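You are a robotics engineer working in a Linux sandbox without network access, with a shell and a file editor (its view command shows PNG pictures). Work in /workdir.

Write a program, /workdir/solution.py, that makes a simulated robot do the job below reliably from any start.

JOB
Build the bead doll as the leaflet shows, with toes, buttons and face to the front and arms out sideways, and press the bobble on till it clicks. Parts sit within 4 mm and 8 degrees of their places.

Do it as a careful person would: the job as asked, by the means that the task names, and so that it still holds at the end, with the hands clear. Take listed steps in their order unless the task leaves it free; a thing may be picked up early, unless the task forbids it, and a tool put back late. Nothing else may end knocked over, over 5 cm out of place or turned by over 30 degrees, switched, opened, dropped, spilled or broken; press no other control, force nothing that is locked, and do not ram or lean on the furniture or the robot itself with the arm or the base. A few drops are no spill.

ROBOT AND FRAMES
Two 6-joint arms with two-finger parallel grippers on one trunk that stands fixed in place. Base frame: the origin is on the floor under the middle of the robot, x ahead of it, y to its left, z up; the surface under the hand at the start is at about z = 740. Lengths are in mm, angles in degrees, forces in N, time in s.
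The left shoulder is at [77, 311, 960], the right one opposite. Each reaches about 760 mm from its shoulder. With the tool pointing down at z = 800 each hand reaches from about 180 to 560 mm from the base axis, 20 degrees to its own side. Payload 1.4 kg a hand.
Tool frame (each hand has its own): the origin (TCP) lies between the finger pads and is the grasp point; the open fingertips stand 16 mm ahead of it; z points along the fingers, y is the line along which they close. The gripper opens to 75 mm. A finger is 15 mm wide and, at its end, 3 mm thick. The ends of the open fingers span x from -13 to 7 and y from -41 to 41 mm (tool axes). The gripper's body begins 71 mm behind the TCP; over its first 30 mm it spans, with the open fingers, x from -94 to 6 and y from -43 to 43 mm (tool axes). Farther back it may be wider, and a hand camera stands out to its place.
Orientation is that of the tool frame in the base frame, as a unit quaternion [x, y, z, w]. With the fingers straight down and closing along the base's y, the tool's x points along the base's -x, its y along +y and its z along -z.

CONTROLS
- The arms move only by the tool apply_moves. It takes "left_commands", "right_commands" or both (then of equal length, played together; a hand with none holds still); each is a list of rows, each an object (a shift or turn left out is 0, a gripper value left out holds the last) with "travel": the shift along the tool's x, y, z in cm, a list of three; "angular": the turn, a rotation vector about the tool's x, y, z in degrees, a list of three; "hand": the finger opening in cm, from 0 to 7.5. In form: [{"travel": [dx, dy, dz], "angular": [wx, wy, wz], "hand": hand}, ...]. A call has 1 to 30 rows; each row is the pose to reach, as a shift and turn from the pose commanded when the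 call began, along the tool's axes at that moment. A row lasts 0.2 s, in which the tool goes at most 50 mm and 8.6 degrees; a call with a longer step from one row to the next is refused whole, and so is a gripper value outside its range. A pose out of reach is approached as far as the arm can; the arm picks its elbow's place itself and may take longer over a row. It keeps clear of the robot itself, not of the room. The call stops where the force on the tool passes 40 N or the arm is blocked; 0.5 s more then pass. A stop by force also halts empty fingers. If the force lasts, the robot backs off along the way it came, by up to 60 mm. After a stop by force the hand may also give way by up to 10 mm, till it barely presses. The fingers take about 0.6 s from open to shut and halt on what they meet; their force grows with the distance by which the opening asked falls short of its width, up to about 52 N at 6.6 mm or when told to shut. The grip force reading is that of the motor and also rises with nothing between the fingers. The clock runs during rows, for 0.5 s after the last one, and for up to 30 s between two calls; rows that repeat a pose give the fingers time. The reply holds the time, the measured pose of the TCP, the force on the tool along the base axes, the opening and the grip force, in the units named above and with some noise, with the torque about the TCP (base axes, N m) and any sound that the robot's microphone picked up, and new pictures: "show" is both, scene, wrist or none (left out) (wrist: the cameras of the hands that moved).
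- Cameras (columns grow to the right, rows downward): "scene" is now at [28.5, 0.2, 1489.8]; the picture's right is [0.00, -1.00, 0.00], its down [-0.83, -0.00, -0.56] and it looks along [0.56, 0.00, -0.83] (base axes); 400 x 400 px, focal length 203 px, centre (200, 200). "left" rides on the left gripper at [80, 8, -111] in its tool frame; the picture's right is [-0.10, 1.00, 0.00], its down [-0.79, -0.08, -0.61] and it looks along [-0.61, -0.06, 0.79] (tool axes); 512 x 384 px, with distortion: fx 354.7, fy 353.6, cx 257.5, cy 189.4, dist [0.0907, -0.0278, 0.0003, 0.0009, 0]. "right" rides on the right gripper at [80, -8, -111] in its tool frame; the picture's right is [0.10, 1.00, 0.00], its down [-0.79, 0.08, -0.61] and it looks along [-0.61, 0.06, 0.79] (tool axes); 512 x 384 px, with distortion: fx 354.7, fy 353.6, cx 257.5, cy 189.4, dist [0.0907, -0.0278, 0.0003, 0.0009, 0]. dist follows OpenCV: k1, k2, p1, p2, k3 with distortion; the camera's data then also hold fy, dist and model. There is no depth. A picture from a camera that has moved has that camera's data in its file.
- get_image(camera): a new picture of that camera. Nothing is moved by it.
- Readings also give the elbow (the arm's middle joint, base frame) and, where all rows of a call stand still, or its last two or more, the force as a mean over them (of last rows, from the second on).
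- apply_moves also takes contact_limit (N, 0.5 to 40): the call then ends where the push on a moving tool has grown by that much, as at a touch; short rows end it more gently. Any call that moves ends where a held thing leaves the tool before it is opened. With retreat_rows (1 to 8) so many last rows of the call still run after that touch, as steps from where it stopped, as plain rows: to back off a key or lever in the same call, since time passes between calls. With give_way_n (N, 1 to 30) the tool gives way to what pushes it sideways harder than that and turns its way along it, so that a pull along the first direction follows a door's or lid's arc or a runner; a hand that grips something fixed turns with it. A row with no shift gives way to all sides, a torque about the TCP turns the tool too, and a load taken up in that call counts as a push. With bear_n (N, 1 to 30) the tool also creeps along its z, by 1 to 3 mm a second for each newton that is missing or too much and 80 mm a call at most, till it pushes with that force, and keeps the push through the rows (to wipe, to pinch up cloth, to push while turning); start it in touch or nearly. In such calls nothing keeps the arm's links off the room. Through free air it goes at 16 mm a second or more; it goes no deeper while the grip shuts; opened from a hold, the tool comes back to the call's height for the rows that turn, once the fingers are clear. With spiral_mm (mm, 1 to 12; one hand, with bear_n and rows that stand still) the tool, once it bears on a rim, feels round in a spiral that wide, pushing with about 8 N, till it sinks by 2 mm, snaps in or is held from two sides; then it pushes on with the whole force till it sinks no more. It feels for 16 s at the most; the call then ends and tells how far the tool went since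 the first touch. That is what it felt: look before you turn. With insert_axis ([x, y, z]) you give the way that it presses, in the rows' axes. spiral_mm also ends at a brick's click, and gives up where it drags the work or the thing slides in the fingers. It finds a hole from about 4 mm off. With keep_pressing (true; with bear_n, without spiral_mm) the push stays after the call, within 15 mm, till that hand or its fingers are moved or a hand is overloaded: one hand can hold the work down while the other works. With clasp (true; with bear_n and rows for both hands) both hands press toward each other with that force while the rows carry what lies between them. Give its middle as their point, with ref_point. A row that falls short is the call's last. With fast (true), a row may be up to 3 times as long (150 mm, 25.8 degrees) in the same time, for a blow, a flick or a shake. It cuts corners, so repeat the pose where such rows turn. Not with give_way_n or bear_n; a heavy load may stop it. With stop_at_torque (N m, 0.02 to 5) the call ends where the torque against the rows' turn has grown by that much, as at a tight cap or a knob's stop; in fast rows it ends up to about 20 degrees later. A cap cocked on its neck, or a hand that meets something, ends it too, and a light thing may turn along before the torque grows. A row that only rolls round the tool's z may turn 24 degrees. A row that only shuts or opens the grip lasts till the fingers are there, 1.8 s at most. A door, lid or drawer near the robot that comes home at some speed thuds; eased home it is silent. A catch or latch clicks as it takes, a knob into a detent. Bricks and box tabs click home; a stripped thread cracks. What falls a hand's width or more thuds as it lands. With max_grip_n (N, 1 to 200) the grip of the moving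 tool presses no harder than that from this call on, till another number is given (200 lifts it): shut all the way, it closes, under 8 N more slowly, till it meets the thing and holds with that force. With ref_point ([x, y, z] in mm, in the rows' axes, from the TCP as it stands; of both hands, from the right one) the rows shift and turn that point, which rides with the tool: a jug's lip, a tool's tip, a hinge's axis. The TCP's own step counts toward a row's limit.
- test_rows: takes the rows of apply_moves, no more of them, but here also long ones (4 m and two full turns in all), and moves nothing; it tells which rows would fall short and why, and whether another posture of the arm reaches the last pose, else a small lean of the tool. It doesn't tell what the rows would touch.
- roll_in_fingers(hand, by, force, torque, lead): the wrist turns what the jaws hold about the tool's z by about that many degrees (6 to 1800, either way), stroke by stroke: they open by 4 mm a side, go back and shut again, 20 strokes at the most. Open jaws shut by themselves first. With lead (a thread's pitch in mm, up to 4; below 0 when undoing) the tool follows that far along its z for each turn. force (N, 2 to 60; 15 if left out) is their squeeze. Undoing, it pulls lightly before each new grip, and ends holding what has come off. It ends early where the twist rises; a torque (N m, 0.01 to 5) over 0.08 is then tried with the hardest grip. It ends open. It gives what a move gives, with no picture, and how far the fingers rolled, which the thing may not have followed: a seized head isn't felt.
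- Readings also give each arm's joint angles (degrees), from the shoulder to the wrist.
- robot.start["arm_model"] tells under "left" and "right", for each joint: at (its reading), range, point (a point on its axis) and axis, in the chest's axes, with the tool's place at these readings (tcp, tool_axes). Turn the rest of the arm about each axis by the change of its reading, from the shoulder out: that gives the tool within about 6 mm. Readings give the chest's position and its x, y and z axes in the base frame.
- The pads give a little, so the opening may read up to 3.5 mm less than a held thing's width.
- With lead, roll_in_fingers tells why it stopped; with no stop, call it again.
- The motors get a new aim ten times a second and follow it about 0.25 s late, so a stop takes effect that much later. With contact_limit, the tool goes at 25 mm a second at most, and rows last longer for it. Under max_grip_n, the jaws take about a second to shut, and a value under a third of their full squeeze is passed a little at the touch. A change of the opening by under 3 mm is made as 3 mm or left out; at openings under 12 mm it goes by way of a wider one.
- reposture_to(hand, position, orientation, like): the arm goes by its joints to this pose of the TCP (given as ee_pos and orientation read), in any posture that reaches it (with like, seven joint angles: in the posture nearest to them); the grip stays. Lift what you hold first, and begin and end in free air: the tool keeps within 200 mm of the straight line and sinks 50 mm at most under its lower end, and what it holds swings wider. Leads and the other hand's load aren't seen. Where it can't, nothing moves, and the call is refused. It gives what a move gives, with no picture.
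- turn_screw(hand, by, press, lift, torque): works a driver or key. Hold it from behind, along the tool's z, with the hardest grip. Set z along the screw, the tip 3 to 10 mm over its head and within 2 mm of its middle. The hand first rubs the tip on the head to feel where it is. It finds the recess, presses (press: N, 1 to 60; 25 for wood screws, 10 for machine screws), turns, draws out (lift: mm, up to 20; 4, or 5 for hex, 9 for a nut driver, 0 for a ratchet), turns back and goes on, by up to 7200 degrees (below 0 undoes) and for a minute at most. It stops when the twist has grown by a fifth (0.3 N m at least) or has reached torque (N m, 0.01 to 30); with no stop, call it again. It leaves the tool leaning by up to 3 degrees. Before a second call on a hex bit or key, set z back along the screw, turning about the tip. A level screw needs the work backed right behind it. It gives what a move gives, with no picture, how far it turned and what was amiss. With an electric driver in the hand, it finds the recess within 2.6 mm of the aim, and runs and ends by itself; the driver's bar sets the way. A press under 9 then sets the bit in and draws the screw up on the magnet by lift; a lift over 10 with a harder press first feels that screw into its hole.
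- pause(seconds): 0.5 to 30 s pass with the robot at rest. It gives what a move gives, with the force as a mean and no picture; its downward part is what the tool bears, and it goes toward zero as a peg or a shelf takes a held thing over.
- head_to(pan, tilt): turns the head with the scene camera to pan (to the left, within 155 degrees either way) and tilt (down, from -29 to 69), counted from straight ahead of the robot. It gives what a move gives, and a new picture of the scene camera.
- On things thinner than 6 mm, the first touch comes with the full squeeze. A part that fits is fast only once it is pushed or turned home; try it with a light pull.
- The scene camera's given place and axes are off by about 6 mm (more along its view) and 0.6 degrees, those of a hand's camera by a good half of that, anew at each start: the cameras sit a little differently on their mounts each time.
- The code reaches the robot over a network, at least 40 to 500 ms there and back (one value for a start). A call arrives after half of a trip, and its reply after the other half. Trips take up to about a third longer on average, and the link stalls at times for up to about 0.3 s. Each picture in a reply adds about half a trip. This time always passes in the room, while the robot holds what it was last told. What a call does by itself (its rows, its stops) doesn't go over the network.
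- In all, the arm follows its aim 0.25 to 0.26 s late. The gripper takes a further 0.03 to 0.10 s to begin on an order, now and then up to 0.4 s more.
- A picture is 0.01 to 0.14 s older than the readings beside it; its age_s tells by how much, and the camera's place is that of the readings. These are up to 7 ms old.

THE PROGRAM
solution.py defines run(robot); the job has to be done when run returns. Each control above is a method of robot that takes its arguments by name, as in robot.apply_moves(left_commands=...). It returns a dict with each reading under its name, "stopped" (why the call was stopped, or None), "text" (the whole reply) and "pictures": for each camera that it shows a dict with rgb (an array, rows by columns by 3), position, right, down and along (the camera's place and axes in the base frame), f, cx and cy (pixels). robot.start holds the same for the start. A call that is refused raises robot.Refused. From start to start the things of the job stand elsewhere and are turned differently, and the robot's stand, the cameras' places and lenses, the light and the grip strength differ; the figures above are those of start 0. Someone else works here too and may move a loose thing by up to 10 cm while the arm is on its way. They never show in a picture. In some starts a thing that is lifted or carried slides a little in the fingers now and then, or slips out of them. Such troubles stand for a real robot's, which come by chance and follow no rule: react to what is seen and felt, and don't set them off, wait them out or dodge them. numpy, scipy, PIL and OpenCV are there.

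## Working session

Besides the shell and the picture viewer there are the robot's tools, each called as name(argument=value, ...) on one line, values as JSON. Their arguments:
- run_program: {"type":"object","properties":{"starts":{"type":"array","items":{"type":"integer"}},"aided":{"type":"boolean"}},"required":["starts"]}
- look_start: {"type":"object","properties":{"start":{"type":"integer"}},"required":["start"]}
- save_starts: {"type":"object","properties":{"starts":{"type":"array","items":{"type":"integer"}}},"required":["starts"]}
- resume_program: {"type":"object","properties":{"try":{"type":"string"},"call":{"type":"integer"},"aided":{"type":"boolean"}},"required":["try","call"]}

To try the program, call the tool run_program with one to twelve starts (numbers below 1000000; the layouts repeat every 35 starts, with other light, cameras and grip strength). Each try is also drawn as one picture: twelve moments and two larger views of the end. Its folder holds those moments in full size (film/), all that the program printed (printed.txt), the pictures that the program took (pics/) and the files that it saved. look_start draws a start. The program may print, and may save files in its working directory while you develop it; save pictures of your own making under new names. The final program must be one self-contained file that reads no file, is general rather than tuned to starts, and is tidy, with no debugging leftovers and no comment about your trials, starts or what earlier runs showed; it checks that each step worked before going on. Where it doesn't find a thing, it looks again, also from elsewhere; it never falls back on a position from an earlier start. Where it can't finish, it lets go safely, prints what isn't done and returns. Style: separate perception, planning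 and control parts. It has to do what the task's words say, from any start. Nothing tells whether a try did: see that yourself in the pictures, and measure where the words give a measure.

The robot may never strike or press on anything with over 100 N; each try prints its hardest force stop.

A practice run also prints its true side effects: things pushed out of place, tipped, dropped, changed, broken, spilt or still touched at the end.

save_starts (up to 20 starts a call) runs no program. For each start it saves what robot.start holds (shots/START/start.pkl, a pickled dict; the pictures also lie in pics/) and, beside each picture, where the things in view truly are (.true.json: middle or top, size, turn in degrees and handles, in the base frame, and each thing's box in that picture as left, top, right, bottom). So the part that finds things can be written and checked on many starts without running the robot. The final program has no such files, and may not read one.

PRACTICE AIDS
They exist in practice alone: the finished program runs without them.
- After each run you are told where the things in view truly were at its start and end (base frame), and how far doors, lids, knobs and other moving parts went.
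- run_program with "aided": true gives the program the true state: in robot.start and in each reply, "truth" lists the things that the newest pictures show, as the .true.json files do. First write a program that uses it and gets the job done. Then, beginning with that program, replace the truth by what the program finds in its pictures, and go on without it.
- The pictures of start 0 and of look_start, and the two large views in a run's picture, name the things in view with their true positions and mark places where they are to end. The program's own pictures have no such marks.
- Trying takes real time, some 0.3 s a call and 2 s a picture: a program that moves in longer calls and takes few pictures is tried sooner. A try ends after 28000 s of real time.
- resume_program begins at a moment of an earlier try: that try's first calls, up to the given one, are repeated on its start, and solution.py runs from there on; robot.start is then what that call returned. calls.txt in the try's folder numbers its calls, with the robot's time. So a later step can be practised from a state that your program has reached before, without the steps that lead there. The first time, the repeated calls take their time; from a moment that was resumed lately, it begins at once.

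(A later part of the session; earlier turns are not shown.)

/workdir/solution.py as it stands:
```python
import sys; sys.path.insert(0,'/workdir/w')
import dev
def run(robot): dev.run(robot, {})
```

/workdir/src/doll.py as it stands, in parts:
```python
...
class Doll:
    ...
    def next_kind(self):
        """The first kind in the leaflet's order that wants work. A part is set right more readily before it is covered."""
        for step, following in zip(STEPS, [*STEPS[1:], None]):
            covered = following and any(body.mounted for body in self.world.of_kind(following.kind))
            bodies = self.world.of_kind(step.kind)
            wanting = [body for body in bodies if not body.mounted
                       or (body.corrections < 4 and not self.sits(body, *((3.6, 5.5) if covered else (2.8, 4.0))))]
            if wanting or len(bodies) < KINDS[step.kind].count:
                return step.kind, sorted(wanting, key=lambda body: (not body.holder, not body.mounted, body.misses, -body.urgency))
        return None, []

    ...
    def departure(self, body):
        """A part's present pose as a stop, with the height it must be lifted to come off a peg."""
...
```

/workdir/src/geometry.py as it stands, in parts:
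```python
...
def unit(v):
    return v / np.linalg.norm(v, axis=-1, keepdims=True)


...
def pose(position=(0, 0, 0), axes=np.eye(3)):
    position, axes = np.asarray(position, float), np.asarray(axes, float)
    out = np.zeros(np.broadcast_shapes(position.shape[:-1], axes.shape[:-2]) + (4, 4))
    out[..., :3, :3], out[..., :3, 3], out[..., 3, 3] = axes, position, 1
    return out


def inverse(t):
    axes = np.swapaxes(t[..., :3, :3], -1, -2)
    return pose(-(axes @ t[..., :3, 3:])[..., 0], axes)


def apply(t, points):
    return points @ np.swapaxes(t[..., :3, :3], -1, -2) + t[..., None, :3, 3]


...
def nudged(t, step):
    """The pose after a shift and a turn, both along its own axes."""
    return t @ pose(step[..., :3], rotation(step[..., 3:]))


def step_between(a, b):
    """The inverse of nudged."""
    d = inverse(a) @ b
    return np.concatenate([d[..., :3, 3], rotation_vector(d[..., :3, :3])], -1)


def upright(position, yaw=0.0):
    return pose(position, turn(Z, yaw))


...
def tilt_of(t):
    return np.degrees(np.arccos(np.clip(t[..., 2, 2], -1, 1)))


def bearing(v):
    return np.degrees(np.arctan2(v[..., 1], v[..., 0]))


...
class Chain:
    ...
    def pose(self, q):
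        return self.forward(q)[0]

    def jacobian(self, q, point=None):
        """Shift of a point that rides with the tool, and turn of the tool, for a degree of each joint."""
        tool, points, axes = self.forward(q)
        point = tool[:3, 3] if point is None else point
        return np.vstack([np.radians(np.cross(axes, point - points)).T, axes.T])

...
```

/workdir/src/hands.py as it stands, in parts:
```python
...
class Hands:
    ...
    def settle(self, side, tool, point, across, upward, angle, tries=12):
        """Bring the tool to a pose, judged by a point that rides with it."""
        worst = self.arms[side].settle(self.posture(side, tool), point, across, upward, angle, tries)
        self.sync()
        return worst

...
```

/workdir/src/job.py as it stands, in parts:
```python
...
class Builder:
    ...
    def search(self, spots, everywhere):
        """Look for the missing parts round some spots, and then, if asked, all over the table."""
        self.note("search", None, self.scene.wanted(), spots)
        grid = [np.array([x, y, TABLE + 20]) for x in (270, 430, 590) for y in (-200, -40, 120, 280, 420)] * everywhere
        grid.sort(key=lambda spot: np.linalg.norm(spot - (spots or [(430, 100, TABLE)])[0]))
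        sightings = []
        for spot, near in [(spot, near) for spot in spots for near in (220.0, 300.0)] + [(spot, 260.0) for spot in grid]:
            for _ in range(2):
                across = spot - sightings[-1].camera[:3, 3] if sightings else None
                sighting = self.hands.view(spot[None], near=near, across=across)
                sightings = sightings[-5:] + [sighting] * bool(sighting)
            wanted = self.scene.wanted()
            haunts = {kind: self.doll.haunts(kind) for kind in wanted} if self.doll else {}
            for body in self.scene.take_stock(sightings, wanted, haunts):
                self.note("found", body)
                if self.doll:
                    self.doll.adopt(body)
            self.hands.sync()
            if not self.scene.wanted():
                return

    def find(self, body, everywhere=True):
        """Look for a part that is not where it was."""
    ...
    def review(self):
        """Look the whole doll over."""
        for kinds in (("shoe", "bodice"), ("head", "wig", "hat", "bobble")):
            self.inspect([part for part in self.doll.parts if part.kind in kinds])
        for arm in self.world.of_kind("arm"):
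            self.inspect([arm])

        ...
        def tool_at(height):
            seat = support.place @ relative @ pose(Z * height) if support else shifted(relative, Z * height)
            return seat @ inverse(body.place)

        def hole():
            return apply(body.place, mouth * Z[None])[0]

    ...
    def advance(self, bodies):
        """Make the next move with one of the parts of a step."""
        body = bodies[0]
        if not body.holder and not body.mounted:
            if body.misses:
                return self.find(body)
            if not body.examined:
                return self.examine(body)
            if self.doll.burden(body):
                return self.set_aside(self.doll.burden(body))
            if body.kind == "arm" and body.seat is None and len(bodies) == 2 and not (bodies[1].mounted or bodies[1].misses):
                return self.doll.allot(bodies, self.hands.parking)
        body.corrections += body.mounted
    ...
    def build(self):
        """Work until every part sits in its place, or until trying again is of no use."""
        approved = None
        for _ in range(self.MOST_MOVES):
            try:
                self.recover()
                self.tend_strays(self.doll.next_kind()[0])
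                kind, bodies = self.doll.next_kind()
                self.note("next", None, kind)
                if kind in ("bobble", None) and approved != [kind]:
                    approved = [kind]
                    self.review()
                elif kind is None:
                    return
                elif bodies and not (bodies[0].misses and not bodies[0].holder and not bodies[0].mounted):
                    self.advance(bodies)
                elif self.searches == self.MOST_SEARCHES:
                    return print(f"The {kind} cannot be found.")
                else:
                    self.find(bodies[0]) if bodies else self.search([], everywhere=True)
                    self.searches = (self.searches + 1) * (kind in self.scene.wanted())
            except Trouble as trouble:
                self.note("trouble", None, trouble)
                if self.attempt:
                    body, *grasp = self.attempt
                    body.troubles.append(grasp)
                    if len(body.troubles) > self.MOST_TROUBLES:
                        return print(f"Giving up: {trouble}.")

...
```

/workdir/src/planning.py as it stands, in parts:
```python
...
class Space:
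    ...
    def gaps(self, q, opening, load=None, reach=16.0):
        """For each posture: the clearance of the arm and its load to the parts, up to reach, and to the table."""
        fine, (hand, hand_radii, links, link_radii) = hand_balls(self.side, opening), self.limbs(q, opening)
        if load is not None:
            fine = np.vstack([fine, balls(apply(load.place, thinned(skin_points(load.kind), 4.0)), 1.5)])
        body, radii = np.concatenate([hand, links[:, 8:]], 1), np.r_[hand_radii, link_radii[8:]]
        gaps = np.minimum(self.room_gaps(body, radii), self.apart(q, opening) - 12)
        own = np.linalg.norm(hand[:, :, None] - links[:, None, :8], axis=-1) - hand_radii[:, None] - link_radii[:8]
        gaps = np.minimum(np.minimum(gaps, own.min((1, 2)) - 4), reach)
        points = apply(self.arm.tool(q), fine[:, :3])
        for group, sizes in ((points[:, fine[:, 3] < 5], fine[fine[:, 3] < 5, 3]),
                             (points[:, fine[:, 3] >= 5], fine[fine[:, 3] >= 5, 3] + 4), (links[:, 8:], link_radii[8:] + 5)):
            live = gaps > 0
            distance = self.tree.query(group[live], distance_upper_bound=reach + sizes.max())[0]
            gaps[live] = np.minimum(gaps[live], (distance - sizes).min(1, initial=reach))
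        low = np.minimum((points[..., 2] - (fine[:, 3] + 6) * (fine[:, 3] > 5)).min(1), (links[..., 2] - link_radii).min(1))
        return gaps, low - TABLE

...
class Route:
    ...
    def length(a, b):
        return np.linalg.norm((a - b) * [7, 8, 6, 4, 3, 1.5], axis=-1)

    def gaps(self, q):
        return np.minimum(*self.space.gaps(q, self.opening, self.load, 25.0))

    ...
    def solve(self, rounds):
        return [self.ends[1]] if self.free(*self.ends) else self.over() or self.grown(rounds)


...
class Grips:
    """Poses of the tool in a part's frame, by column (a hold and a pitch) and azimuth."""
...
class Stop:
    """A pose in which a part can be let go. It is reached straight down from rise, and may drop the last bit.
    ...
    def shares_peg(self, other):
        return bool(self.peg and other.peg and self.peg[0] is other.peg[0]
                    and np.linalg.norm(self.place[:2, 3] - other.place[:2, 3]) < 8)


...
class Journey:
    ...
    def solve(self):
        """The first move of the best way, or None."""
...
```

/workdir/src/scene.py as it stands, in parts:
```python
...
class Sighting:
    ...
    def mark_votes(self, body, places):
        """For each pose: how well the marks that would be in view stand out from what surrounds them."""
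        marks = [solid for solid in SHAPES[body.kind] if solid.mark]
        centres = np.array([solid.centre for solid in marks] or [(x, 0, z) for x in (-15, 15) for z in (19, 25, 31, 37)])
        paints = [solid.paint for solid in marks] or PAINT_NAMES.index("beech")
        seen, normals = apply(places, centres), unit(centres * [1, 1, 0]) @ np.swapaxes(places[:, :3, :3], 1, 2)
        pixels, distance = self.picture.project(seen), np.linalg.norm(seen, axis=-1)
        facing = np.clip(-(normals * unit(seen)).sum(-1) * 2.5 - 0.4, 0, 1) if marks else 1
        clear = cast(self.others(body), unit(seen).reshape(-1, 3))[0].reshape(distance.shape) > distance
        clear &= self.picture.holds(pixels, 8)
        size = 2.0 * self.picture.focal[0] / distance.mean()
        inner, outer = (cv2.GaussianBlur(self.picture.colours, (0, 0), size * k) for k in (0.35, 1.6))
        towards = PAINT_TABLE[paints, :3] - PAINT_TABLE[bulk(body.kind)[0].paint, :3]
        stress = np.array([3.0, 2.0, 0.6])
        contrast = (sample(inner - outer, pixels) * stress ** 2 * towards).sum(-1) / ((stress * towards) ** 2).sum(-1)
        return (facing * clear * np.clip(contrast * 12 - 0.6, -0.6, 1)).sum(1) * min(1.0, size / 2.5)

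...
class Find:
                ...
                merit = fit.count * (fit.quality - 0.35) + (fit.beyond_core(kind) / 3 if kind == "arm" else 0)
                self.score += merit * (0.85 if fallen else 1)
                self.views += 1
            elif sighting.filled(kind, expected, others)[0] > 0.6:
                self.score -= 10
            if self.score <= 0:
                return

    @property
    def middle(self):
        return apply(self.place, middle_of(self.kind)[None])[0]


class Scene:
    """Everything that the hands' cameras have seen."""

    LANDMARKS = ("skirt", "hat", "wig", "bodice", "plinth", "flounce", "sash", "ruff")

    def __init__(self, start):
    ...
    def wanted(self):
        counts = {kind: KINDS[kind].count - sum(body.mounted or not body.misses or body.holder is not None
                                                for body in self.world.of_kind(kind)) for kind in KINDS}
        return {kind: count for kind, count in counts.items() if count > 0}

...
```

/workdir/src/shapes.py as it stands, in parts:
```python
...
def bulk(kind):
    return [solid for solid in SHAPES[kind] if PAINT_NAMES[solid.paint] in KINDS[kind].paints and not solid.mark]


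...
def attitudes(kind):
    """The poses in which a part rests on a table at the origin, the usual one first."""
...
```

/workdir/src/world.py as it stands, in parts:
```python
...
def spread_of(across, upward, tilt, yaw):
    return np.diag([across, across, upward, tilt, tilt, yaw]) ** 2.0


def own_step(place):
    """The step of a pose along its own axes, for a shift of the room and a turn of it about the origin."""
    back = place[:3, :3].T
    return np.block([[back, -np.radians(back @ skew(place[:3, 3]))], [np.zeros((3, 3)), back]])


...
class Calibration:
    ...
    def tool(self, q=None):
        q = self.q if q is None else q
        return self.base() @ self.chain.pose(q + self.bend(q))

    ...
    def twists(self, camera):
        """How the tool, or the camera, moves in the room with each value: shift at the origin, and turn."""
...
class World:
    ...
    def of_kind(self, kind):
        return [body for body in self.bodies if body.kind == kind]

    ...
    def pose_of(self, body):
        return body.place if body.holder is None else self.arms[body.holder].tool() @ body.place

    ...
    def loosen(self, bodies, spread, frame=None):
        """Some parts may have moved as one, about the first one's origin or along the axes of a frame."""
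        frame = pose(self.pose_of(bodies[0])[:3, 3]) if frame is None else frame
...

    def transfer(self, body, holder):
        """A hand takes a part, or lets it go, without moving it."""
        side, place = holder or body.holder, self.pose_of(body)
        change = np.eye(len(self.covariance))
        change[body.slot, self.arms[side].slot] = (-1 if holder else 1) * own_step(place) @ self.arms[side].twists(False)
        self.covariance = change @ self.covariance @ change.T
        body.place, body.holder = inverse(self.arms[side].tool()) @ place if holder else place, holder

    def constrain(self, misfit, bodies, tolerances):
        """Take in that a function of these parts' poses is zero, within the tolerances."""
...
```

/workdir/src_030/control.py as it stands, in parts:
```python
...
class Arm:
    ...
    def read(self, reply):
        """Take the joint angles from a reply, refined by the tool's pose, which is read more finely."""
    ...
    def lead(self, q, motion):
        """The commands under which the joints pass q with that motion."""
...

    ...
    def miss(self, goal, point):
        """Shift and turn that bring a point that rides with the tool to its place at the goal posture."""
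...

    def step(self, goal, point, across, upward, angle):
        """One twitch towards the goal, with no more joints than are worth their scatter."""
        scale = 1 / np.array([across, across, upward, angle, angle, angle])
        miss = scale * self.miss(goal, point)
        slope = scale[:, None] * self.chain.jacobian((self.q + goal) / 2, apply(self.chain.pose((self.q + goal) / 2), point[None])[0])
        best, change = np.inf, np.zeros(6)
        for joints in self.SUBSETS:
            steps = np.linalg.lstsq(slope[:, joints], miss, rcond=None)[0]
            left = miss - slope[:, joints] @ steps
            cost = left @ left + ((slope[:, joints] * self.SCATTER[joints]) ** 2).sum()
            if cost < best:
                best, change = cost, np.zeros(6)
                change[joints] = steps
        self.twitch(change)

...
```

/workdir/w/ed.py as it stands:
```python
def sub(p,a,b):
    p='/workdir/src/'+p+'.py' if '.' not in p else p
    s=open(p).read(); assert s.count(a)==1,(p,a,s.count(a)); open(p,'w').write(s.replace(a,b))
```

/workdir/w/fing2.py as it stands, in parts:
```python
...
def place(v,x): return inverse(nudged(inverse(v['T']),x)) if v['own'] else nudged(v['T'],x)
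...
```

```bash
cd /workdir/w; cat > e3.py <<'E'
from ed import sub
sub('job','''                if kind in ("bobble", None) and approved != [kind]:
                    approved = [kind]
                    self.review()
''','''                fresh, last_kind = kind != last_kind, kind
                if fresh and kind in ("bobble", None):
                    self.review()
''')
sub('job','''        approved = None
''','''        last_kind = ""
''')
E
python e3.py; python build.py /tmp/s.py; cd ../src; grep -n '.\{121,\}' *.py | cut -c1-175
```

```text
2847 lines 33 long
control.py:127:        slope = scale[:, None] * self.chain.jacobian((self.q + goal) / 2, apply(self.chain.pose((self.q + goal) / 2), point[None])[0])
control.py:164:            command = self.lead(goal[None], sinking[None])[0] - force * np.degrees(slope[2]) / 1000 / self.STIFFNESS + trim
doll.py:27:        self.table_top = ConvexHull([body.place[:2, 3] for body in world.bodies] + [(300, 0), (400, -50), (400, 100)]).equations
doll.py:43:        return [Stop(support.place @ upright((sign * step.sideways, 0, step.height), to_front + 180.0 * (kind == "arm" and sign < 0)),
doll.py:62:        """The first kind in the leaflet's order that wants work. A part is set right more readily before it is covered."""
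doll.py:69:                return step.kind, sorted(wanting, key=lambda body: (not body.holder, not body.mounted, body.misses, -body.urgency))
doll.py:73:        return [step.kind for step in STEPS if sum(map(self.sits, self.world.of_kind(step.kind))) < KINDS[step.kind].count]
doll.py:149:            world.constrain(lambda own, base: step_between(base @ relative, own)[:5], [body, support], [0.5, 0.5, 1.5, 1.0, 1.2])
doll.py:190:            ways = [(np.eye(4), 0.0)] + [(way, 2.0) for way in attitudes(body.kind)[1:] if 70 < tilt_of(way) < 110] * body.fallen
doll.py:211:        loose = [(np.linalg.norm(other.place[:2, 3] - body.place[:2, 3]), other.slot.start, other) for other in self.world.bodies
doll.py:261:                journey.add([Stop(own[0].place @ upright((0, 0, 0), yaw), 0.0, peg=own[0].peg) for yaw in range(30, 360, 30)])
geometry.py:163:        cosine = ((reach ** 2).sum(-1) - upper @ upper - fore @ fore) / (2 * np.linalg.norm(upper) * np.linalg.norm(fore))
hands.py:125:            if arm.settle(goal, point, across, 3.0, 1.2 * across, tries=3) > 1.7 and arm.settle(goal, point, 2 * across, 4.5, 2.4 * across, tries=2) > 1.1:
job.py:39:        for spot, near in [(spot, near) for spot in spots for near in (220.0, 300.0)] + [(spot, 260.0) for spot in grid]:
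job.py:106:                self.world.loosen([body], spread_of(2.5, 2.5, 6, 6) * wider ** 2, self.hands.tool(body.holder) @ pose(PAD))
job.py:244:            hands.settle(side, tool_at(move.drop + (1.8 if support else 1.0)), hole(), 1.0, 1.6 if support else 1.0, 1.2)
job.py:358:            if body.kind == "arm" and body.seat is None and len(bodies) == 2 and not (bodies[1].mounted or bodies[1].misses):
job.py:363:        if body.holder and not body.aloft and not (move and move.stop and self.doll.departure(body).shares_peg(move.stop)):
planning.py:97:                             (points[:, fine[:, 3] >= 5], fine[fine[:, 3] >= 5, 3] + 4), (links[:, 8:], link_radii[8:] + 5)):
planning.py:101:        low = np.minimum((points[..., 2] - (fine[:, 3] + 6) * (fine[:, 3] > 5)).min(1), (links[..., 2] - link_radii).min(1))
planning.py:170:            step = branch[-1] + (target - branch[-1]) * min(1, self.chance.uniform(40, 260) / self.length(target, branch[-1]))
planning.py:279:    return Grips(kind, np.r_[np.arange(-180.0, 180.0, 10.0) if all_round else np.arange(-30.0, 71.0, 10.0), 45, 55, 57.5])
planning.py:332:                    cost += 3.0 * (side == space.side) * (np.abs((tools - tool)[:, :3] * [1, 1, 1, 0.008]).max((1, 2)) < 0.4)
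planning.py:345:        gaps, table = (values.reshape(len(heights), -1) for values in space.gaps(q, self.widths[column] + 4, reach=10.0))
planning.py:499:                        heapq.heappush(queue, (total - ahead[last] + self.PASS + nodes[k].cost + ahead[k], False, (*chain, k)))
scene.py:195:        centres = np.array([solid.centre for solid in marks] or [(x, 0, z) for x in (-15, 15) for z in (19, 25, 31, 37)])
scene.py:231:        sizes = np.sort(np.ptp(np.vstack([solid.corners for solid in bulk(kind) if PAINT_NAMES[solid.paint] == main]), axis=0))
scene.py:293:                self.place, spread = nudged(self.place, gain @ step_between(expected, fit.place)), spread - gain @ spread
scene.py:324:        """The best finds, so many of each kind at most, no two at one place. Haunts are poses on pegs to try as well."""
scene.py:379:            lost = [body for body in self.world.of_kind(find.kind) if body.misses and not body.mounted and not body.holder]
vision.py:215:                step = spread @ np.linalg.solve(self.information @ spread + np.eye(6), self.pull + self.information @ step)
world.py:167:        change[body.slot, self.arms[side].slot] = (-1 if holder else 1) * own_step(place) @ self.arms[side].twists(False)
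world.py:248:            gain = self.covariance @ slope.T @ np.linalg.inv(information @ slope @ self.covariance @ slope.T + np.eye(6))
```

```bash
cd /workdir/w; cat > e4.py <<'E'
from ed import sub
sub('control','''        miss = scale * self.miss(goal, point)
        slope = scale[:, None] * self.chain.jacobian((self.q + goal) / 2, apply(self.chain.pose((self.q + goal) / 2), point[None])[0])
''','''        miss, halfway = scale * self.miss(goal, point), (self.q + goal) / 2
        slope = scale[:, None] * self.chain.jacobian(halfway, apply(self.chain.pose(halfway), point[None])[0])
''')
sub('control','''            command = self.lead(goal[None], sinking[None])[0] - force * np.degrees(slope[2]) / 1000 / self.STIFFNESS + trim
''','''            torques = -force * np.degrees(slope[2]) / 1000
            command = self.lead(goal[None], sinking[None])[0] + torques / self.STIFFNESS + trim
''')
sub('doll','''        self.table_top = ConvexHull([body.place[:2, 3] for body in world.bodies] + [(300, 0), (400, -50), (400, 100)]).equations
''','''        on_table = [body.place[:2, 3] for body in world.bodies] + [(300, 0), (400, -50), (400, 100)]
        self.table_top = ConvexHull(on_table).equations
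''')
sub('doll','''        return [Stop(support.place @ upright((sign * step.sideways, 0, step.height), to_front + 180.0 * (kind == "arm" and sign < 0)),
                     step.tip - step.height + HOVER, drop=free_fall, peg=(support, step.tip - step.height))
                for sign in ((-1, 1) if step.sideways else (0,))]
''','''        places = [upright((sign * step.sideways, 0, step.height), to_front + 180.0 * (kind == "arm" and sign < 0))
                  for sign in ((-1, 1) if step.sideways else (0,))]
        tip = step.tip - step.height
        return [Stop(support.place @ place, tip + HOVER, drop=free_fall, peg=(support, tip)) for place in places]
''')
sub('doll','''        """The first kind in the leaflet's order that wants work. A part is set right more readily before it is covered."""''',
'''        """The first kind in the leaflet's order that wants work. A covered part is set right less readily."""''')
sub('doll','''            if wanting or len(bodies) < KINDS[step.kind].count:
                return step.kind, sorted(wanting, key=lambda body: (not body.holder, not body.mounted, body.misses, -body.urgency))
''','''            wanting.sort(key=lambda body: (not body.holder, not body.mounted, body.misses, -body.urgency))
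            if wanting or len(bodies) < KINDS[step.kind].count:
                return step.kind, wanting
''')
sub('doll','''        return [step.kind for step in STEPS if sum(map(self.sits, self.world.of_kind(step.kind))) < KINDS[step.kind].count]''',
'''        return [kind for kind in STEP_OF if sum(map(self.sits, self.world.of_kind(kind))) < KINDS[kind].count]''')
sub('doll','''            world.constrain(lambda own, base: step_between(base @ relative, own)[:5], [body, support], [0.5, 0.5, 1.5, 1.0, 1.2])''',
'''            world.constrain(lambda own, base: step_between(base @ relative, own)[:5],
                            [body, support], [0.5, 0.5, 1.5, 1.0, 1.2])''')
sub('doll','''            ways = [(np.eye(4), 0.0)] + [(way, 2.0) for way in attitudes(body.kind)[1:] if 70 < tilt_of(way) < 110] * body.fallen
''','''            ways = [(np.eye(4), 0.0)]
            ways += [(way, 2.0) for way in attitudes(body.kind)[1:] if body.fallen and 70 < tilt_of(way) < 110]
''')
sub('doll','''        loose = [(np.linalg.norm(other.place[:2, 3] - body.place[:2, 3]), other.slot.start, other) for other in self.world.bodies
                 if other is not body and other.kind in STEP_OF and not (other.mounted or other.misses or other.holder)
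                 and (other.fallen or other.kind != "arm")]
        return min(loose)[2] if loose and min(loose)[0] < 110 else None
''','''        distances = {other: np.linalg.norm(other.place[:2, 3] - body.place[:2, 3]) for other in self.world.bodies
                     if other is not body and other.kind in STEP_OF and other.loose and not other.misses
                     and (other.fallen or other.kind != "arm")}
        return min((other for other in distances if distances[other] < 110), key=distances.get, default=None)
''')
sub('world','''    @property
    def front(self):''','''    @property
    def loose(self):
        return not (self.mounted or self.holder)

    @property
    def lost(self):
        return self.loose and self.misses > 0

    @property
    def front(self):''')
sub('doll','''                journey.add([Stop(own[0].place @ upright((0, 0, 0), yaw), 0.0, peg=own[0].peg) for yaw in range(30, 360, 30)])
''','''                journey.add([Stop(own[0].place @ upright((0, 0, 0), yaw), 0.0, peg=own[0].peg)
                             for yaw in range(30, 360, 30)])
''')
sub('geometry','''        cosine = ((reach ** 2).sum(-1) - upper @ upper - fore @ fore) / (2 * np.linalg.norm(upper) * np.linalg.norm(fore))
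''','''        cosine = ((reach ** 2).sum(-1) - upper @ upper - fore @ fore) / (2 * np.sqrt(upper @ upper * (fore @ fore)))
''')
sub('hands','''            if arm.settle(goal, point, across, 3.0, 1.2 * across, tries=3) > 1.7 and arm.settle(goal, point, 2 * across, 4.5, 2.4 * across, tries=2) > 1.1:
''','''            if (arm.settle(goal, point, across, 3.0, 1.2 * across, tries=3) > 1.7
                    and arm.settle(goal, point, 2 * across, 4.5, 2.4 * across, tries=2) > 1.1):
''')
sub('job','''        sightings = []
        for spot, near in [(spot, near) for spot in spots for near in (220.0, 300.0)] + [(spot, 260.0) for spot in grid]:
''','''        visits = [(spot, near) for spot in spots for near in (220.0, 300.0)] + [(spot, 260.0) for spot in grid]
        sightings = []
        for spot, near in visits:
''')
sub('job','''                self.world.loosen([body], spread_of(2.5, 2.5, 6, 6) * wider ** 2, self.hands.tool(body.holder) @ pose(PAD))
''','''                pads = self.hands.tool(body.holder) @ pose(PAD)
                self.world.loosen([body], spread_of(2.5, 2.5, 6, 6) * wider ** 2, pads)
''')
sub('job','''            hands.settle(side, tool_at(move.drop + (1.8 if support else 1.0)), hole(), 1.0, 1.6 if support else 1.0, 1.2)
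''','''            gap, leeway = (1.8, 1.6) if support else (1.0, 1.0)
            hands.settle(side, tool_at(move.drop + gap), hole(), 1.0, leeway, 1.2)
''')
sub('job','''        if not body.holder and not body.mounted:
            if body.misses:''','''        if body.loose:
            if body.lost:''')
sub('job','''len(bodies) == 2 and not (bodies[1].mounted or bodies[1].misses):''','''len(bodies) == 2 and not bodies[1].lost:''')
sub('job','''        if body.holder and not body.aloft and not (move and move.stop and self.doll.departure(body).shares_peg(move.stop)):
''','''        stays = move and move.stop and self.doll.departure(body).shares_peg(move.stop)
        if body.holder and not body.aloft and not stays:
''')
sub('job','''elif bodies and not (bodies[0].misses and not bodies[0].holder and not bodies[0].mounted):''','''elif bodies and not bodies[0].lost:''')
sub('planning','''        points = apply(self.arm.tool(q), fine[:, :3])
        for group, sizes in ((points[:, fine[:, 3] < 5], fine[fine[:, 3] < 5, 3]),
                             (points[:, fine[:, 3] >= 5], fine[fine[:, 3] >= 5, 3] + 4), (links[:, 8:], link_radii[8:] + 5)):
''','''        points, small = apply(self.arm.tool(q), fine[:, :3]), fine[:, 3] < 5
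        for group, sizes in ((points[:, small], fine[small, 3]), (points[:, ~small], fine[~small, 3] + 4),
                             (links[:, 8:], link_radii[8:] + 5)):
''')
sub('planning','''        low = np.minimum((points[..., 2] - (fine[:, 3] + 6) * (fine[:, 3] > 5)).min(1), (links[..., 2] - link_radii).min(1))
''','''        low = np.hstack([points[..., 2] - (fine[:, 3] + 6) * ~small, links[..., 2] - link_radii]).min(1)
''')
sub('planning','''            step = branch[-1] + (target - branch[-1]) * min(1, self.chance.uniform(40, 260) / self.length(target, branch[-1]))
''','''            share = min(1, self.chance.uniform(40, 260) / self.length(target, branch[-1]))
            step = branch[-1] + share * (target - branch[-1])
''')
sub('planning','''    return Grips(kind, np.r_[np.arange(-180.0, 180.0, 10.0) if all_round else np.arange(-30.0, 71.0, 10.0), 45, 55, 57.5])
''','''    pitches = np.arange(-180.0, 180.0, 10.0) if all_round else np.arange(-30.0, 71.0, 10.0)
    return Grips(kind, np.r_[pitches, 45, 55, 57.5])
''')
sub('planning','''                    cost += 3.0 * (side == space.side) * (np.abs((tools - tool)[:, :3] * [1, 1, 1, 0.008]).max((1, 2)) < 0.4)
''','''                    alike = np.abs((tools - tool)[:, :3] * [1, 1, 1, 0.008]).max((1, 2)) < 0.4
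                    cost += 3.0 * alike * (side == space.side)
''')
sub('planning','''        gaps, table = (values.reshape(len(heights), -1) for values in space.gaps(q, self.widths[column] + 4, reach=10.0))
''','''        gaps, table = np.reshape(space.gaps(q, self.widths[column] + 4, reach=10.0), (2, len(heights), -1))
''')
sub('planning','''                        heapq.heappush(queue, (total - ahead[last] + self.PASS + nodes[k].cost + ahead[k], False, (*chain, k)))
''','''                        onward = total - ahead[last] + self.PASS + nodes[k].cost + ahead[k]
                        heapq.heappush(queue, (onward, False, (*chain, k)))
''')
sub('scene','''        centres = np.array([solid.centre for solid in marks] or [(x, 0, z) for x in (-15, 15) for z in (19, 25, 31, 37)])
''','''        pegs = [(x, 0, z) for x in (-15, 15) for z in (19, 25, 31, 37)]
        centres = np.array([solid.centre for solid in marks] or pegs)
''')
sub('scene','''        """For each pose: how well the marks that would be in view stand out from what surrounds them."""''',
'''        """For each pose: how well the marks in view, or the plinth's pegs, stand out from what surrounds them."""''')
sub('scene','''        sizes = np.sort(np.ptp(np.vstack([solid.corners for solid in bulk(kind) if PAINT_NAMES[solid.paint] == main]), axis=0))
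''','''        corners = np.vstack([solid.corners for solid in bulk(kind) if PAINT_NAMES[solid.paint] == main])
        sizes = np.sort(np.ptp(corners, axis=0))
''')
sub('scene','''                self.place, spread = nudged(self.place, gain @ step_between(expected, fit.place)), spread - gain @ spread
''','''                self.place = nudged(self.place, gain @ step_between(expected, fit.place))
                spread = spread - gain @ spread
''')
sub('scene','''        """The best finds, so many of each kind at most, no two at one place. Haunts are poses on pegs to try as well."""''',
'''        """The best finds, so many of each kind at most, no two at one place. Haunts are further poses to try."""''')
sub('scene','''            lost = [body for body in self.world.of_kind(find.kind) if body.misses and not body.mounted and not body.holder]
''','''            lost = [body for body in self.world.of_kind(find.kind) if body.lost]
''')
sub('scene','''        counts = {kind: KINDS[kind].count - sum(body.mounted or not body.misses or body.holder is not None
                                                for body in self.world.of_kind(kind)) for kind in KINDS}
''','''        counts = {kind: KINDS[kind].count - sum(not body.lost for body in self.world.of_kind(kind)) for kind in KINDS}
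''')
sub('vision','''                step = spread @ np.linalg.solve(self.information @ spread + np.eye(6), self.pull + self.information @ step)
''','''                pull = self.pull + self.information @ step
                step = spread @ np.linalg.solve(self.information @ spread + np.eye(6), pull)
''')
sub('world','''        change[body.slot, self.arms[side].slot] = (-1 if holder else 1) * own_step(place) @ self.arms[side].twists(False)
        self.covariance = change @ self.covariance @ change.T
        body.place, body.holder = inverse(self.arms[side].tool()) @ place if holder else place, holder
''','''        change[body.slot, arm.slot] = (-1 if holder else 1) * own_step(place) @ arm.twists(False)
        self.covariance = change @ self.covariance @ change.T
        body.place, body.holder = inverse(arm.tool()) @ place if holder else place, holder
''')
sub('world','''        side, place = holder or body.holder, self.pose_of(body)''','''        arm, place = self.arms[holder or body.holder], self.pose_of(body)''')
sub('world','''            gain = self.covariance @ slope.T @ np.linalg.inv(information @ slope @ self.covariance @ slope.T + np.eye(6))
''','''            shared = self.covariance @ slope.T
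            gain = shared @ np.linalg.inv(information @ slope @ shared + np.eye(6))
''')
E
python e4.py; python build.py /tmp/s.py; cd ../src; grep -n '.\{121,\}' *.py | cut -c1-175; grep -n "len(bodies) == 2" job.py; python -m pyflakes /tmp/s.py 2>&1 | head
```

```text
2875 lines 0 long
361:            if body.kind == "arm" and body.seat is None and len(bodies) == 2 and not bodies[1].lost:
python3.13: No module named pyflakes
```

```bash
cd /workdir/w; export OMP_NUM_THREADS=1 OPENBLAS_NUM_THREADS=1; cat > lint.py <<'E'
import ast,builtins,sys,re,dis,types
p=sys.argv[1]; s=open(p).read(); g={}; code=compile(s,p,'exec'); exec(code,g)
def walk(c):
    for i in dis.get_instructions(c):
        if i.opname=='LOAD_GLOBAL' and i.argval not in g and not hasattr(builtins,i.argval): print('undefined',i.argval,c.co_name)
    for k in c.co_consts:
        if isinstance(k,types.CodeType): walk(k)
walk(code)
t=ast.parse(s)
names=set()
for n in ast.walk(t):
    if isinstance(n,(ast.FunctionDef,ast.ClassDef)): names.add(n.name)
    if isinstance(n,ast.Attribute) and isinstance(n.ctx,ast.Store): names.add(n.attr)
    if isinstance(n,ast.Name) and isinstance(n.ctx,ast.Store): names.add(n.id)
    if isinstance(n,ast.arg): names.add(n.arg)
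print('once:',[n for n in names if len(re.findall(r'\b'+n+r'\b',s))==1])
attrs={n.attr for n in ast.walk(t) if isinstance(n,ast.Attribute) and isinstance(n.ctx,ast.Load)}
print('stored never loaded:',{n.attr for n in ast.walk(t) if isinstance(n,ast.Attribute) and isinstance(n.ctx,ast.Store)}-attrs)
E
python lint.py /tmp/s.py; timeout 400 python fake.py 7; python build.py; cp -r ../src ../src_034
```

```text
once: ['run', 'BEVELS', 'bearing', '__len__']
stored never loaded: set()
7 t93 looks 229 skir:Ll arm:R* arm:R=Ll(15) arm:Ll=R(8) arm:R arm:L []
2875 lines 0 long
```

```bash
cd /workdir/w; cat > e5.py <<'E'
from ed import sub
sub('geometry','''def bearing(v):
    return np.degrees(np.arctan2(v[..., 1], v[..., 0]))


''','')
sub('geometry','''# ---- begin
''','''def bearing(v): return np.degrees(np.arctan2(v[..., 1], v[..., 0]))
# ---- begin
''')
sub('shapes','''BEVELS = unit(np.array([d for d in np.ndindex(3, 3, 3) if d != (1, 1, 1)]) - 1.0)
''','')
E
python e5.py; python build.py; python lint.py ../solution.py; cp ../solution.py ../w/sol_034.py
```

```text
2870 lines 0 long
once: ['__len__', 'run']
stored never loaded: set()
```

run_program(starts=[139,105])

```text
start 139: the program ran to its end; ended at 3414 s after 1792 calls; force stops 0; side effects: bd head on the floor; picture: runs/034_start139/film.png
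truly, at the start (base frame, mm): doll plinth middle [477.0, 71.0, 783.0], turned -90.0 degrees; doll shoe middle [450.0, 246.0, 747.0], turned -50.0 degrees; striped doll stocking middle [407.0, -11.0, 758.0], turned -176.0 degrees; doll shoe middle [308.0, -18.0, 747.0], turned -101.0 degrees; doll skirt middle [366.0, 228.0, 827.0], turned 31.0 degrees; doll flounce middle [549.0, -41.0, 747.0], turned -99.0 degrees; doll sash middle [687.0, 313.0, 744.0], turned 158.0 degrees; doll bodice middle [438.0, -147.0, 758.0], turned -18.0 degrees; doll arm middle [648.0, 46.0, 780.0], turned -109.0 degrees; doll arm middle [671.0, 110.0, 780.0], turned 71.0 degrees; doll ruff middle [628.0, 188.0, 744.0], turned 34.0 degrees; doll head middle [344.0, 39.0, 756.0], turned 50.0 degrees; doll wig middle [558.0, 226.0, 757.0], turned -4.0 degrees; doll hat middle [311.0, -129.0, 748.0], turned -64.0 degrees; hat bobble middle [451.0, -74.0, 749.0], turned -27.0 degrees; pink kit box right lid wing middle [624.0, 497.0, 741.0], turned to 0.0 degrees (shut 90.0, open 0.0)
truly, at the end (base frame, mm): doll plinth middle [477.0, 71.0, 783.0], turned -90.0 degrees; doll shoe middle [468.0, 55.0, 763.0], turned -88.0 degrees; striped doll stocking middle [477.0, 87.0, 789.0], turned -154.0 degrees; doll shoe middle [468.0, 86.0, 763.0], turned -88.0 degrees; doll skirt middle [478.0, 72.0, 894.0], turned 90.0 degrees; doll flounce middle [478.0, 72.0, 854.0], turned -121.0 degrees; doll sash middle [478.0, 72.0, 866.0], turned 108.0 degrees; doll bodice middle [478.0, 72.0, 889.0], turned -117.0 degrees; doll arm middle [466.0, 41.0, 879.0], turned -91.0 degrees; doll arm middle [490.0, 103.0, 879.0], turned 89.0 degrees; doll ruff middle [478.0, 72.0, 911.0], turned -4.0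 degrees; doll wig middle [478.0, 72.0, 930.0], turned -93.0 degrees; doll hat middle [477.0, 71.0, 955.0], turned -4.0 degrees; hat bobble middle [478.0, 72.0, 981.0], turned -9.0 degrees
truly, parts that move: pink kit box right lid wing turns from 90 (shut) to 0 (open) degrees: 0 at the start, 0 to 0 on the way, 0 at the end; pink kit box lid flap turns from 90 (shut) to 0 (open) degrees: 0 at the start, 0 to 0 on the way, 0 at the end; pink kit box left lid wing turns from 90 (shut) to 0 (open) degrees: 0 at the start, 0 to 0 on the way, 0 at the end; pink kit box lid turns from 90 (shut) to 0 (open) degrees: 0 at the start, 0 to 0 on the way, 0 at the end; pink kit box back wall turns from 90 (shut) to 0 (open) degrees: -0 at the start, -0 to -0 on the way, -0 at the end; pink kit box right back ear turns from 90 (shut) to 0 (open) degrees: 0 at the start, 0 to 0 on the way, 0 at the end
Not done: bodice, wig, hat.

start 105: the program ran to its end; ended at 2314 s after 1166 calls; force stops 0; side effects: none; picture: runs/034_start105/film.png
truly, at the start (base frame, mm): doll plinth middle [508.0, 14.0, 783.0], turned -86.0 degrees; doll shoe middle [478.0, 336.0, 747.0], turned -161.0 degrees; striped doll stocking middle [338.0, -204.0, 758.0], turned -163.0 degrees; doll shoe middle [487.0, 186.0, 747.0], turned -176.0 degrees; striped doll stocking middle [674.0, 189.0, 758.0], turned -117.0 degrees; doll skirt middle [419.0, 223.0, 827.0], turned -131.0 degrees; doll flounce middle [461.0, -139.0, 747.0], turned 150.0 degrees; doll bodice middle [314.0, 17.0, 758.0], turned 44.0 degrees; doll arm middle [580.0, -97.0, 780.0], turned -130.0 degrees; doll arm middle [623.0, -46.0, 780.0], turned 50.0 degrees; doll ruff middle [371.0, 103.0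, 744.0], turned 137.0 degrees; doll head middle [450.0, 138.0, 756.0], turned 137.0 degrees; doll wig middle [569.0, 135.0, 757.0], turned -118.0 degrees; doll hat middle [553.0, -197.0, 748.0], turned -103.0 degrees; hat bobble middle [409.0, -55.0, 749.0], turned -104.0 degrees; arm rest middle [602.0, -71.0, 773.0], turned -130.0 degrees
truly, at the end (base frame, mm): doll plinth middle [505.0, 72.0, 783.0], turned -86.0 degrees; doll shoe middle [514.0, 88.0, 763.0], turned 93.0 degrees; doll shoe middle [516.0, 58.0, 763.0], turned 94.0 degrees; striped doll stocking middle [505.0, 87.0, 789.0], turned -116.0 degrees; doll skirt middle [505.0, 72.0, 894.0], turned -87.0 degrees; doll flounce middle [505.0, 72.0, 854.0], turned 164.0 degrees; doll sash middle [505.0, 71.0, 866.0], turned 73.0 degrees; doll bodice middle [505.0, 72.0, 888.0], turned 91.0 degrees; doll arm middle [506.0, 39.0, 879.0], turned -86.0 degrees; doll arm middle [505.0, 106.0, 879.0], turned 90.0 degrees; doll ruff middle [505.0, 72.0, 910.0], turned -169.0 degrees; doll head middle [504.0, 72.0, 931.0], turned 94.0 degrees; doll wig middle [504.0, 72.0, 937.0], turned 94.0 degrees; doll hat middle [505.0, 72.0, 962.0], turned -68.0 degrees
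truly, parts that move: pink kit box right lid wing turns from 90 (shut) to 0 (open) degrees: 0 at the start, 0 to 0 on the way, 0 at the end; pink kit box lid flap turns from 90 (shut) to 0 (open) degrees: 0 at the start, 0 to 0 on the way, 0 at the end; pink kit box lid turns from 90 (shut) to 0 (open) degrees: 0 at the start, 0 to 0 on the way, 0 at the end; pink kit box right back ear turns from 90 (shut) to 0 (open) degrees: 0 at the start, 0 to 0 on the way, 0 at the end; pink kit box back wall turns from 90 (shut) to 0 (open) degrees: -0 at the start, -0 to -0 on the way, -0 at the end; pink kit box left lid wing turns from 90 (shut) to 0 (open) degrees: 0 at the start, 0 to 0 on the way, 0 at the end; pink kit box right side turns from 90 (shut) to 0 (open) degrees: -0 at the start, -0 to -0 on the way, -0 at the end
The doll is built and the bobble has clicked.
```

View /workdir/runs/034_start139/film.png

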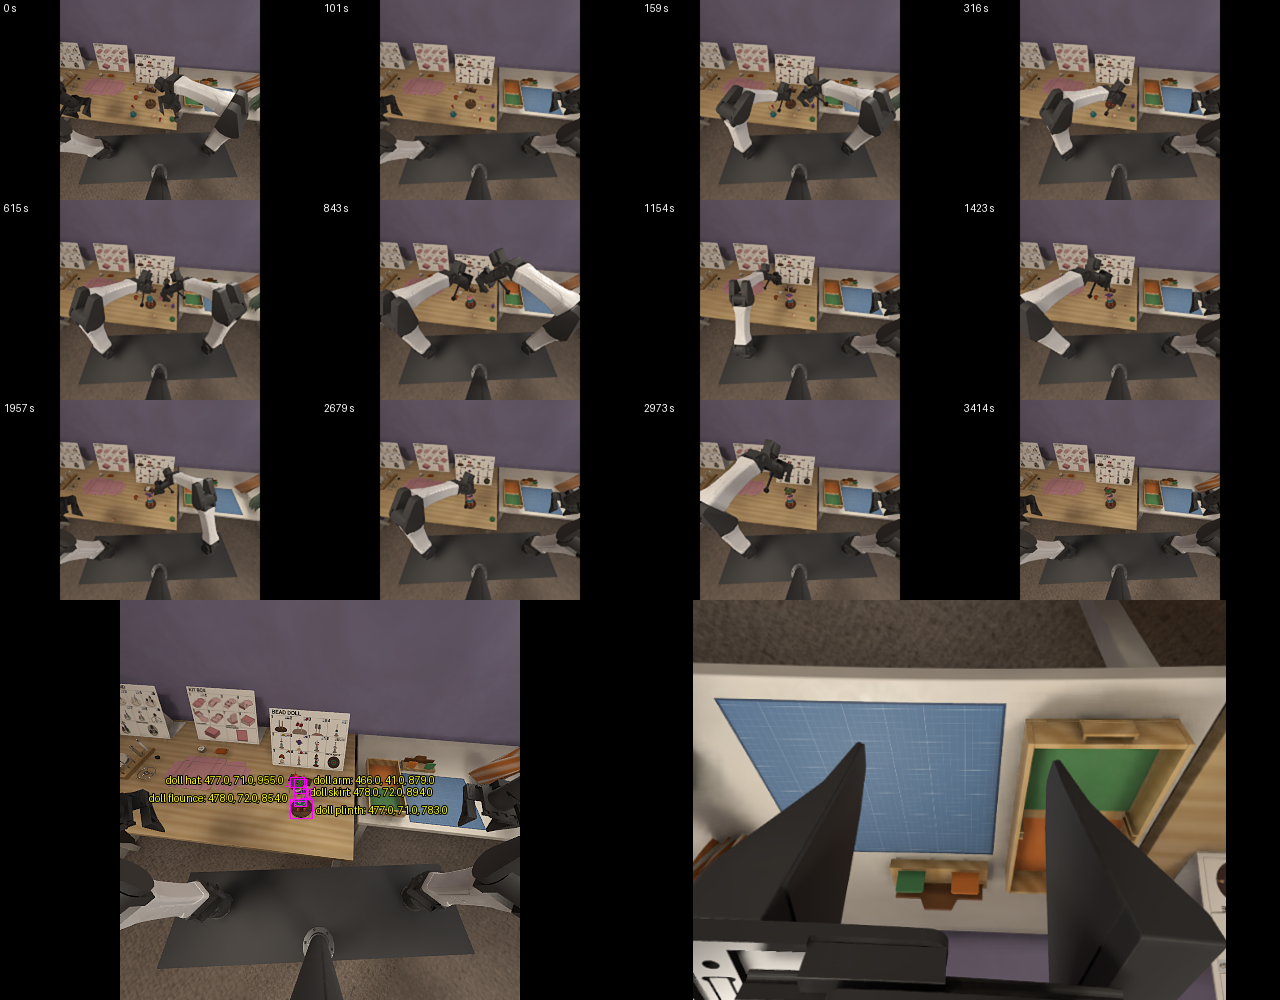

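```bash
cd /workdir/runs/034_start139; head -c 1200 calls.txt; echo; wc calls.txt; grep -n -i -E "thud|click|snap|heard|left the tool|stopped" calls.txt | cut -c1-200 | head -30; ls pics | wc -l; ls pics | tail -3
```

```text
1 0.8 s reposture_to
2 1.7 s reposture_to
3 3.8 s apply_moves
4 7.3 s apply_moves
5 11.4 s apply_moves
6 12.3 s apply_moves
7 14.5 s apply_moves
8 15.4 s apply_moves
9 18.4 s apply_moves
10 19.3 s apply_moves
11 21.7 s apply_moves
12 22.6 s apply_moves
13 25.2 s apply_moves
14 26.1 s apply_moves
15 28.5 s apply_moves
16 29.4 s apply_moves
17 32.4 s apply_moves
18 33.3 s apply_moves
19 35.5 s apply_moves
20 36.4 s apply_moves
21 38.6 s apply_moves
22 39.5 s apply_moves
23 43.9 s apply_moves
24 47.8 s apply_moves
25 48.7 s apply_moves
26 51.3 s apply_moves
27 52.2 s apply_moves
28 54.5 s apply_moves
29 55.5 s apply_moves
30 58.3 s apply_moves
31 59.2 s apply_moves
32 61.8 s apply_moves
33 62.7 s apply_moves
34 66.1 s apply_moves
35 93.8 s apply_moves
36 94.7 s apply_moves
37 101.2 s apply_moves
38 105.9 s apply_moves
39 106.8 s apply_moves
40 110.7 s apply_moves
41 112.9 s apply_moves
42 113.8 s apply_moves
43 115.9 s apply_moves
44 117.8 s apply_moves
45 118.7 s apply_moves
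46 120.7 s apply_moves
47 122.1 s apply_moves
48 123.6 s apply_moves
49 124.5 s apply_moves
50 126.2 s apply_moves
51 127.5 s apply_moves
52 129.2 s apply_moves
53 130.3 s apply_moves
54 132.6 s apply_moves
55 13
 1792  7168 44916 calls.txt
760
986_left.png
987_right.json
987_right.png
```

```bash
cd /workdir/runs/034_start139; ls pics/*.png | sed 's/.*\///; s/_left.png/l/; s/_right.png/r/' | sort -n | tr '\n' ' '; cat pics/987_right.json | head -c 700; ls -la --time-style=full-iso pics | sort -k7 | awk '{print $7,$9}' | sed -n '5p;100p;300p;500p;700p;760p'; ls -la --time-style=full-iso . ../034_start105 | head -30; cat ../../w/zs.py
```

```text
000_scene.png 000l 000r 007l 010l 013l 015l 018l 020l 023l 025l 028l 032r 035r 037r 040r 042r 047r 051l 056l 059l 064l 069l 074l 076l 082r 085l 086r 103r 112l 118l 121l 126l 134l 138l 143l 145l 149r 153l 154r 164r 173l 183l 186l 189l 193l 199l 201l 206l 209l 213r 216l 217r 225r 235l 249l 251l 254l 260l 263l 267l 273l 276l 280r 282l 283r 293r 302l 309l 312l 316r 321l 324l 328l 331l 336l 341l 343l 348r 353l 354r 362r 368l 387l 389l 392l 397l 401l 406l 411l 413l 419r 421l 422r 429r 441l 449l 451l 454l 460l 463l 466l 470l 472l 476r 481l 482r 491r 503l 512l 515l 518l 523l 542l 557l 564l 566l 569r 573l 574r 584r 598l 612l 614l 617l 620l 631l 645l 649r 653l 657l 660l 665l 667l 678l 682l 684l 687r 694l 695r 704r 707l 716l 719l 722r 725r 730r 736r 738r 745r 751r 753r 756l 758r 759l 767l 771r 779r 782r 785l 788l 792l 800l 802l 807l 810l 817r 821l 822r 832r 838l 839r 847r 862l 868l 873r 881r 888r 895r 900r 903r 907l 911r 912l 925l 933r 942r 944r 949l 957l 965l 969l 974l 976l 982r 986l 987r 1005r 1011l 1012r 1028r 1031l 1032r 1048r 1055l 1056r 1065r 1068l 1073l 1076l 1079r 1082r 1086r 1088r 1094r 1101r 1104r 1108l 1111r 1112l 1137l 1140r 1141l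 1149l 1166r 1169r 1171r 1173r 1175r 1177r 1180l 1183r 1187l 1190l 1193l 1197l 1206l 1213l 1216l 1220r 1224l 1229l 1233l 1235l 1242l 1245l 1249r 1257r 1263r 1269r 1282r 1284r 1287l 1291r 1292l 1305l 1310r 1316r 1319r 1324l 1328l 1342l 1344l 1353l 1355l 1361l 1373l 1375l 1378l 1381l 1388l 1390l 1398l 1400l 1406r 1410l 1411r 1425r 1432l 1442l 1444l 1446l 1449l 1452l 1460l 1475l 1478l 1488l 1490l 1492l 1495l 1501l 1507l 1521l 1524l 1534l 1536l 1538l 1541l 1545l 1555l 1563l 1566l 1573l 1575l 1577l 1580l 1583l 1587l 1589l 1591l 1599l 1601l 1603l 1606l 1609l 1614l 1617l 1621l 1623l 1626r 1630l 1631r 1637r 1641l 1647l 1650l 1653l 1657l 1661l 1663l 1666l 1672l 1674l 1677l 1680l 1687l 1690l 1692l 1698l 1700l 1703l 1706l 1710l 1721l 1724l 1729l 1731l 1734l 1737l 1748l 1756l 1758l 1763l 1765l 1767l 1770r 1773l 1777r 1780l 1782l 1785l 1788l 1796l 1803l 1808l 1810l 1815r 1818l 1819r 1826r 1829l 1847l 1850l 1852l 1854l 1857r 1860l 1864r 1867l {"position": [222.4, 10.5, 1017.8], "right": [-0.0111, 0.9999, 0.0093], "down": [0.1591, -0.0074, 0.9872], "along": [0.9872, 0.0125, -0.159], "f": 354.7, "cx": 257.5, "cy": 189.4, "fy": 353.6, "dist": [0.0907, -0.0278, 0.0003, 0.0009, 0], "model": "radial", "age_s": 0.032}00:00:00.000000000 000_right.png
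00:00:00.000000000 1108_left.json
00:00:00.000000000 1580_left.json
00:00:00.000000000 293_right.json
00:00:00.000000000 817_right.json
00:00:00.000000000 987_right.json
.:
total 1240
drwxr-xr-x  4 agent agent    4096 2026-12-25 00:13:42.093974847 +0000 .
drwxr-xr-x 96 agent agent    4096 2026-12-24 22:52:00.833795710 +0000 ..
-rw-r--r--  1 agent agent   44916 1970-01-01 00:00:00.000000000 +0000 calls.txt
drwxr-xr-x  2 agent agent    4096 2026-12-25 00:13:41.929974841 +0000 film
-rw-r--r--  1 agent agent 1019756 1970-01-01 00:00:00.000000000 +0000 film.png
drwxr-xr-x  2 agent agent   28672 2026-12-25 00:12:12.690246230 +0000 pics
-rw-r--r--  1 agent agent      28 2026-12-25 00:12:17.813971767 +0000 printed.txt
-rw-r--r--  1 agent agent  153961 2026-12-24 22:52:00.839634658 +0000 solution.py

../034_start105:
total 1280
drwxr-xr-x  4 agent agent    4096 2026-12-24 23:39:02.773898849 +0000 .
drwxr-xr-x 96 agent agent    4096 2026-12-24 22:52:00.833795710 +0000 ..
-rw-r--r--  1 agent agent   28656 1970-01-01 00:00:00.000000000 +0000 calls.txt
drwxr-xr-x  2 agent agent    4096 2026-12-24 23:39:02.649898845 +0000 film
-rw-r--r--  1 agent agent 1087180 1970-01-01 00:00:00.000000000 +0000 film.png
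drwxr-xr-x  2 agent agent   20480 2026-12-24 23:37:55.103852461 +0000 pics
-rw-r--r--  1 agent agent      46 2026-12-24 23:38:00.225896563 +0000 printed.txt
-rw-r--r--  1 agent agent  153961 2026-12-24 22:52:00.747488844 +0000 solution.py
import sys,glob,cv2,numpy as np
run,a,b=sys.argv[1],int(sys.argv[2]),int(sys.argv[3]); n=int(sys.argv[4]) if len(sys.argv)>4 else 4
ims=[cv2.imread(f) for f in sorted(glob.glob(f'/workdir/runs/{run}/z/*.png')) if a<=int(f[-8:-4])<=b]
while len(ims)%n: ims.append(ims[0]*0)
cv2.imwrite('/workdir/w/a.png',np.vstack([np.hstack(ims[i:i+n]) for i in range(0,len(ims),n)]))
```

```bash
cd /workdir/w; cat > cs.py <<'E'
import sys,glob,cv2,numpy as np
run,a,b=sys.argv[1],int(sys.argv[2]),int(sys.argv[3]); n=int(sys.argv[4]) if len(sys.argv)>4 else 6
fs=sorted((int(f.split('/')[-1].split('_')[0]),f) for f in glob.glob(f'/workdir/runs/{run}/pics/*.png'))
w=1500//n; ims=[]
for k,f in fs:
    if a<=k<=b:
        im=cv2.resize(cv2.imread(f),(w,w*3//4),interpolation=cv2.INTER_AREA); cv2.putText(im,f"{k}{f.split('_')[-1][0]}",(3,14),0,.5,(0,255,255)); ims.append(im)
while len(ims)%n: ims.append(ims[0]*0)
cv2.imwrite('/workdir/w/a.png',np.vstack([np.hstack(ims[i:i+n]) for i in range(0,len(ims),n)]))
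E
python cs.py 034_start139 925 1105 6
```

```text
(no output)
```

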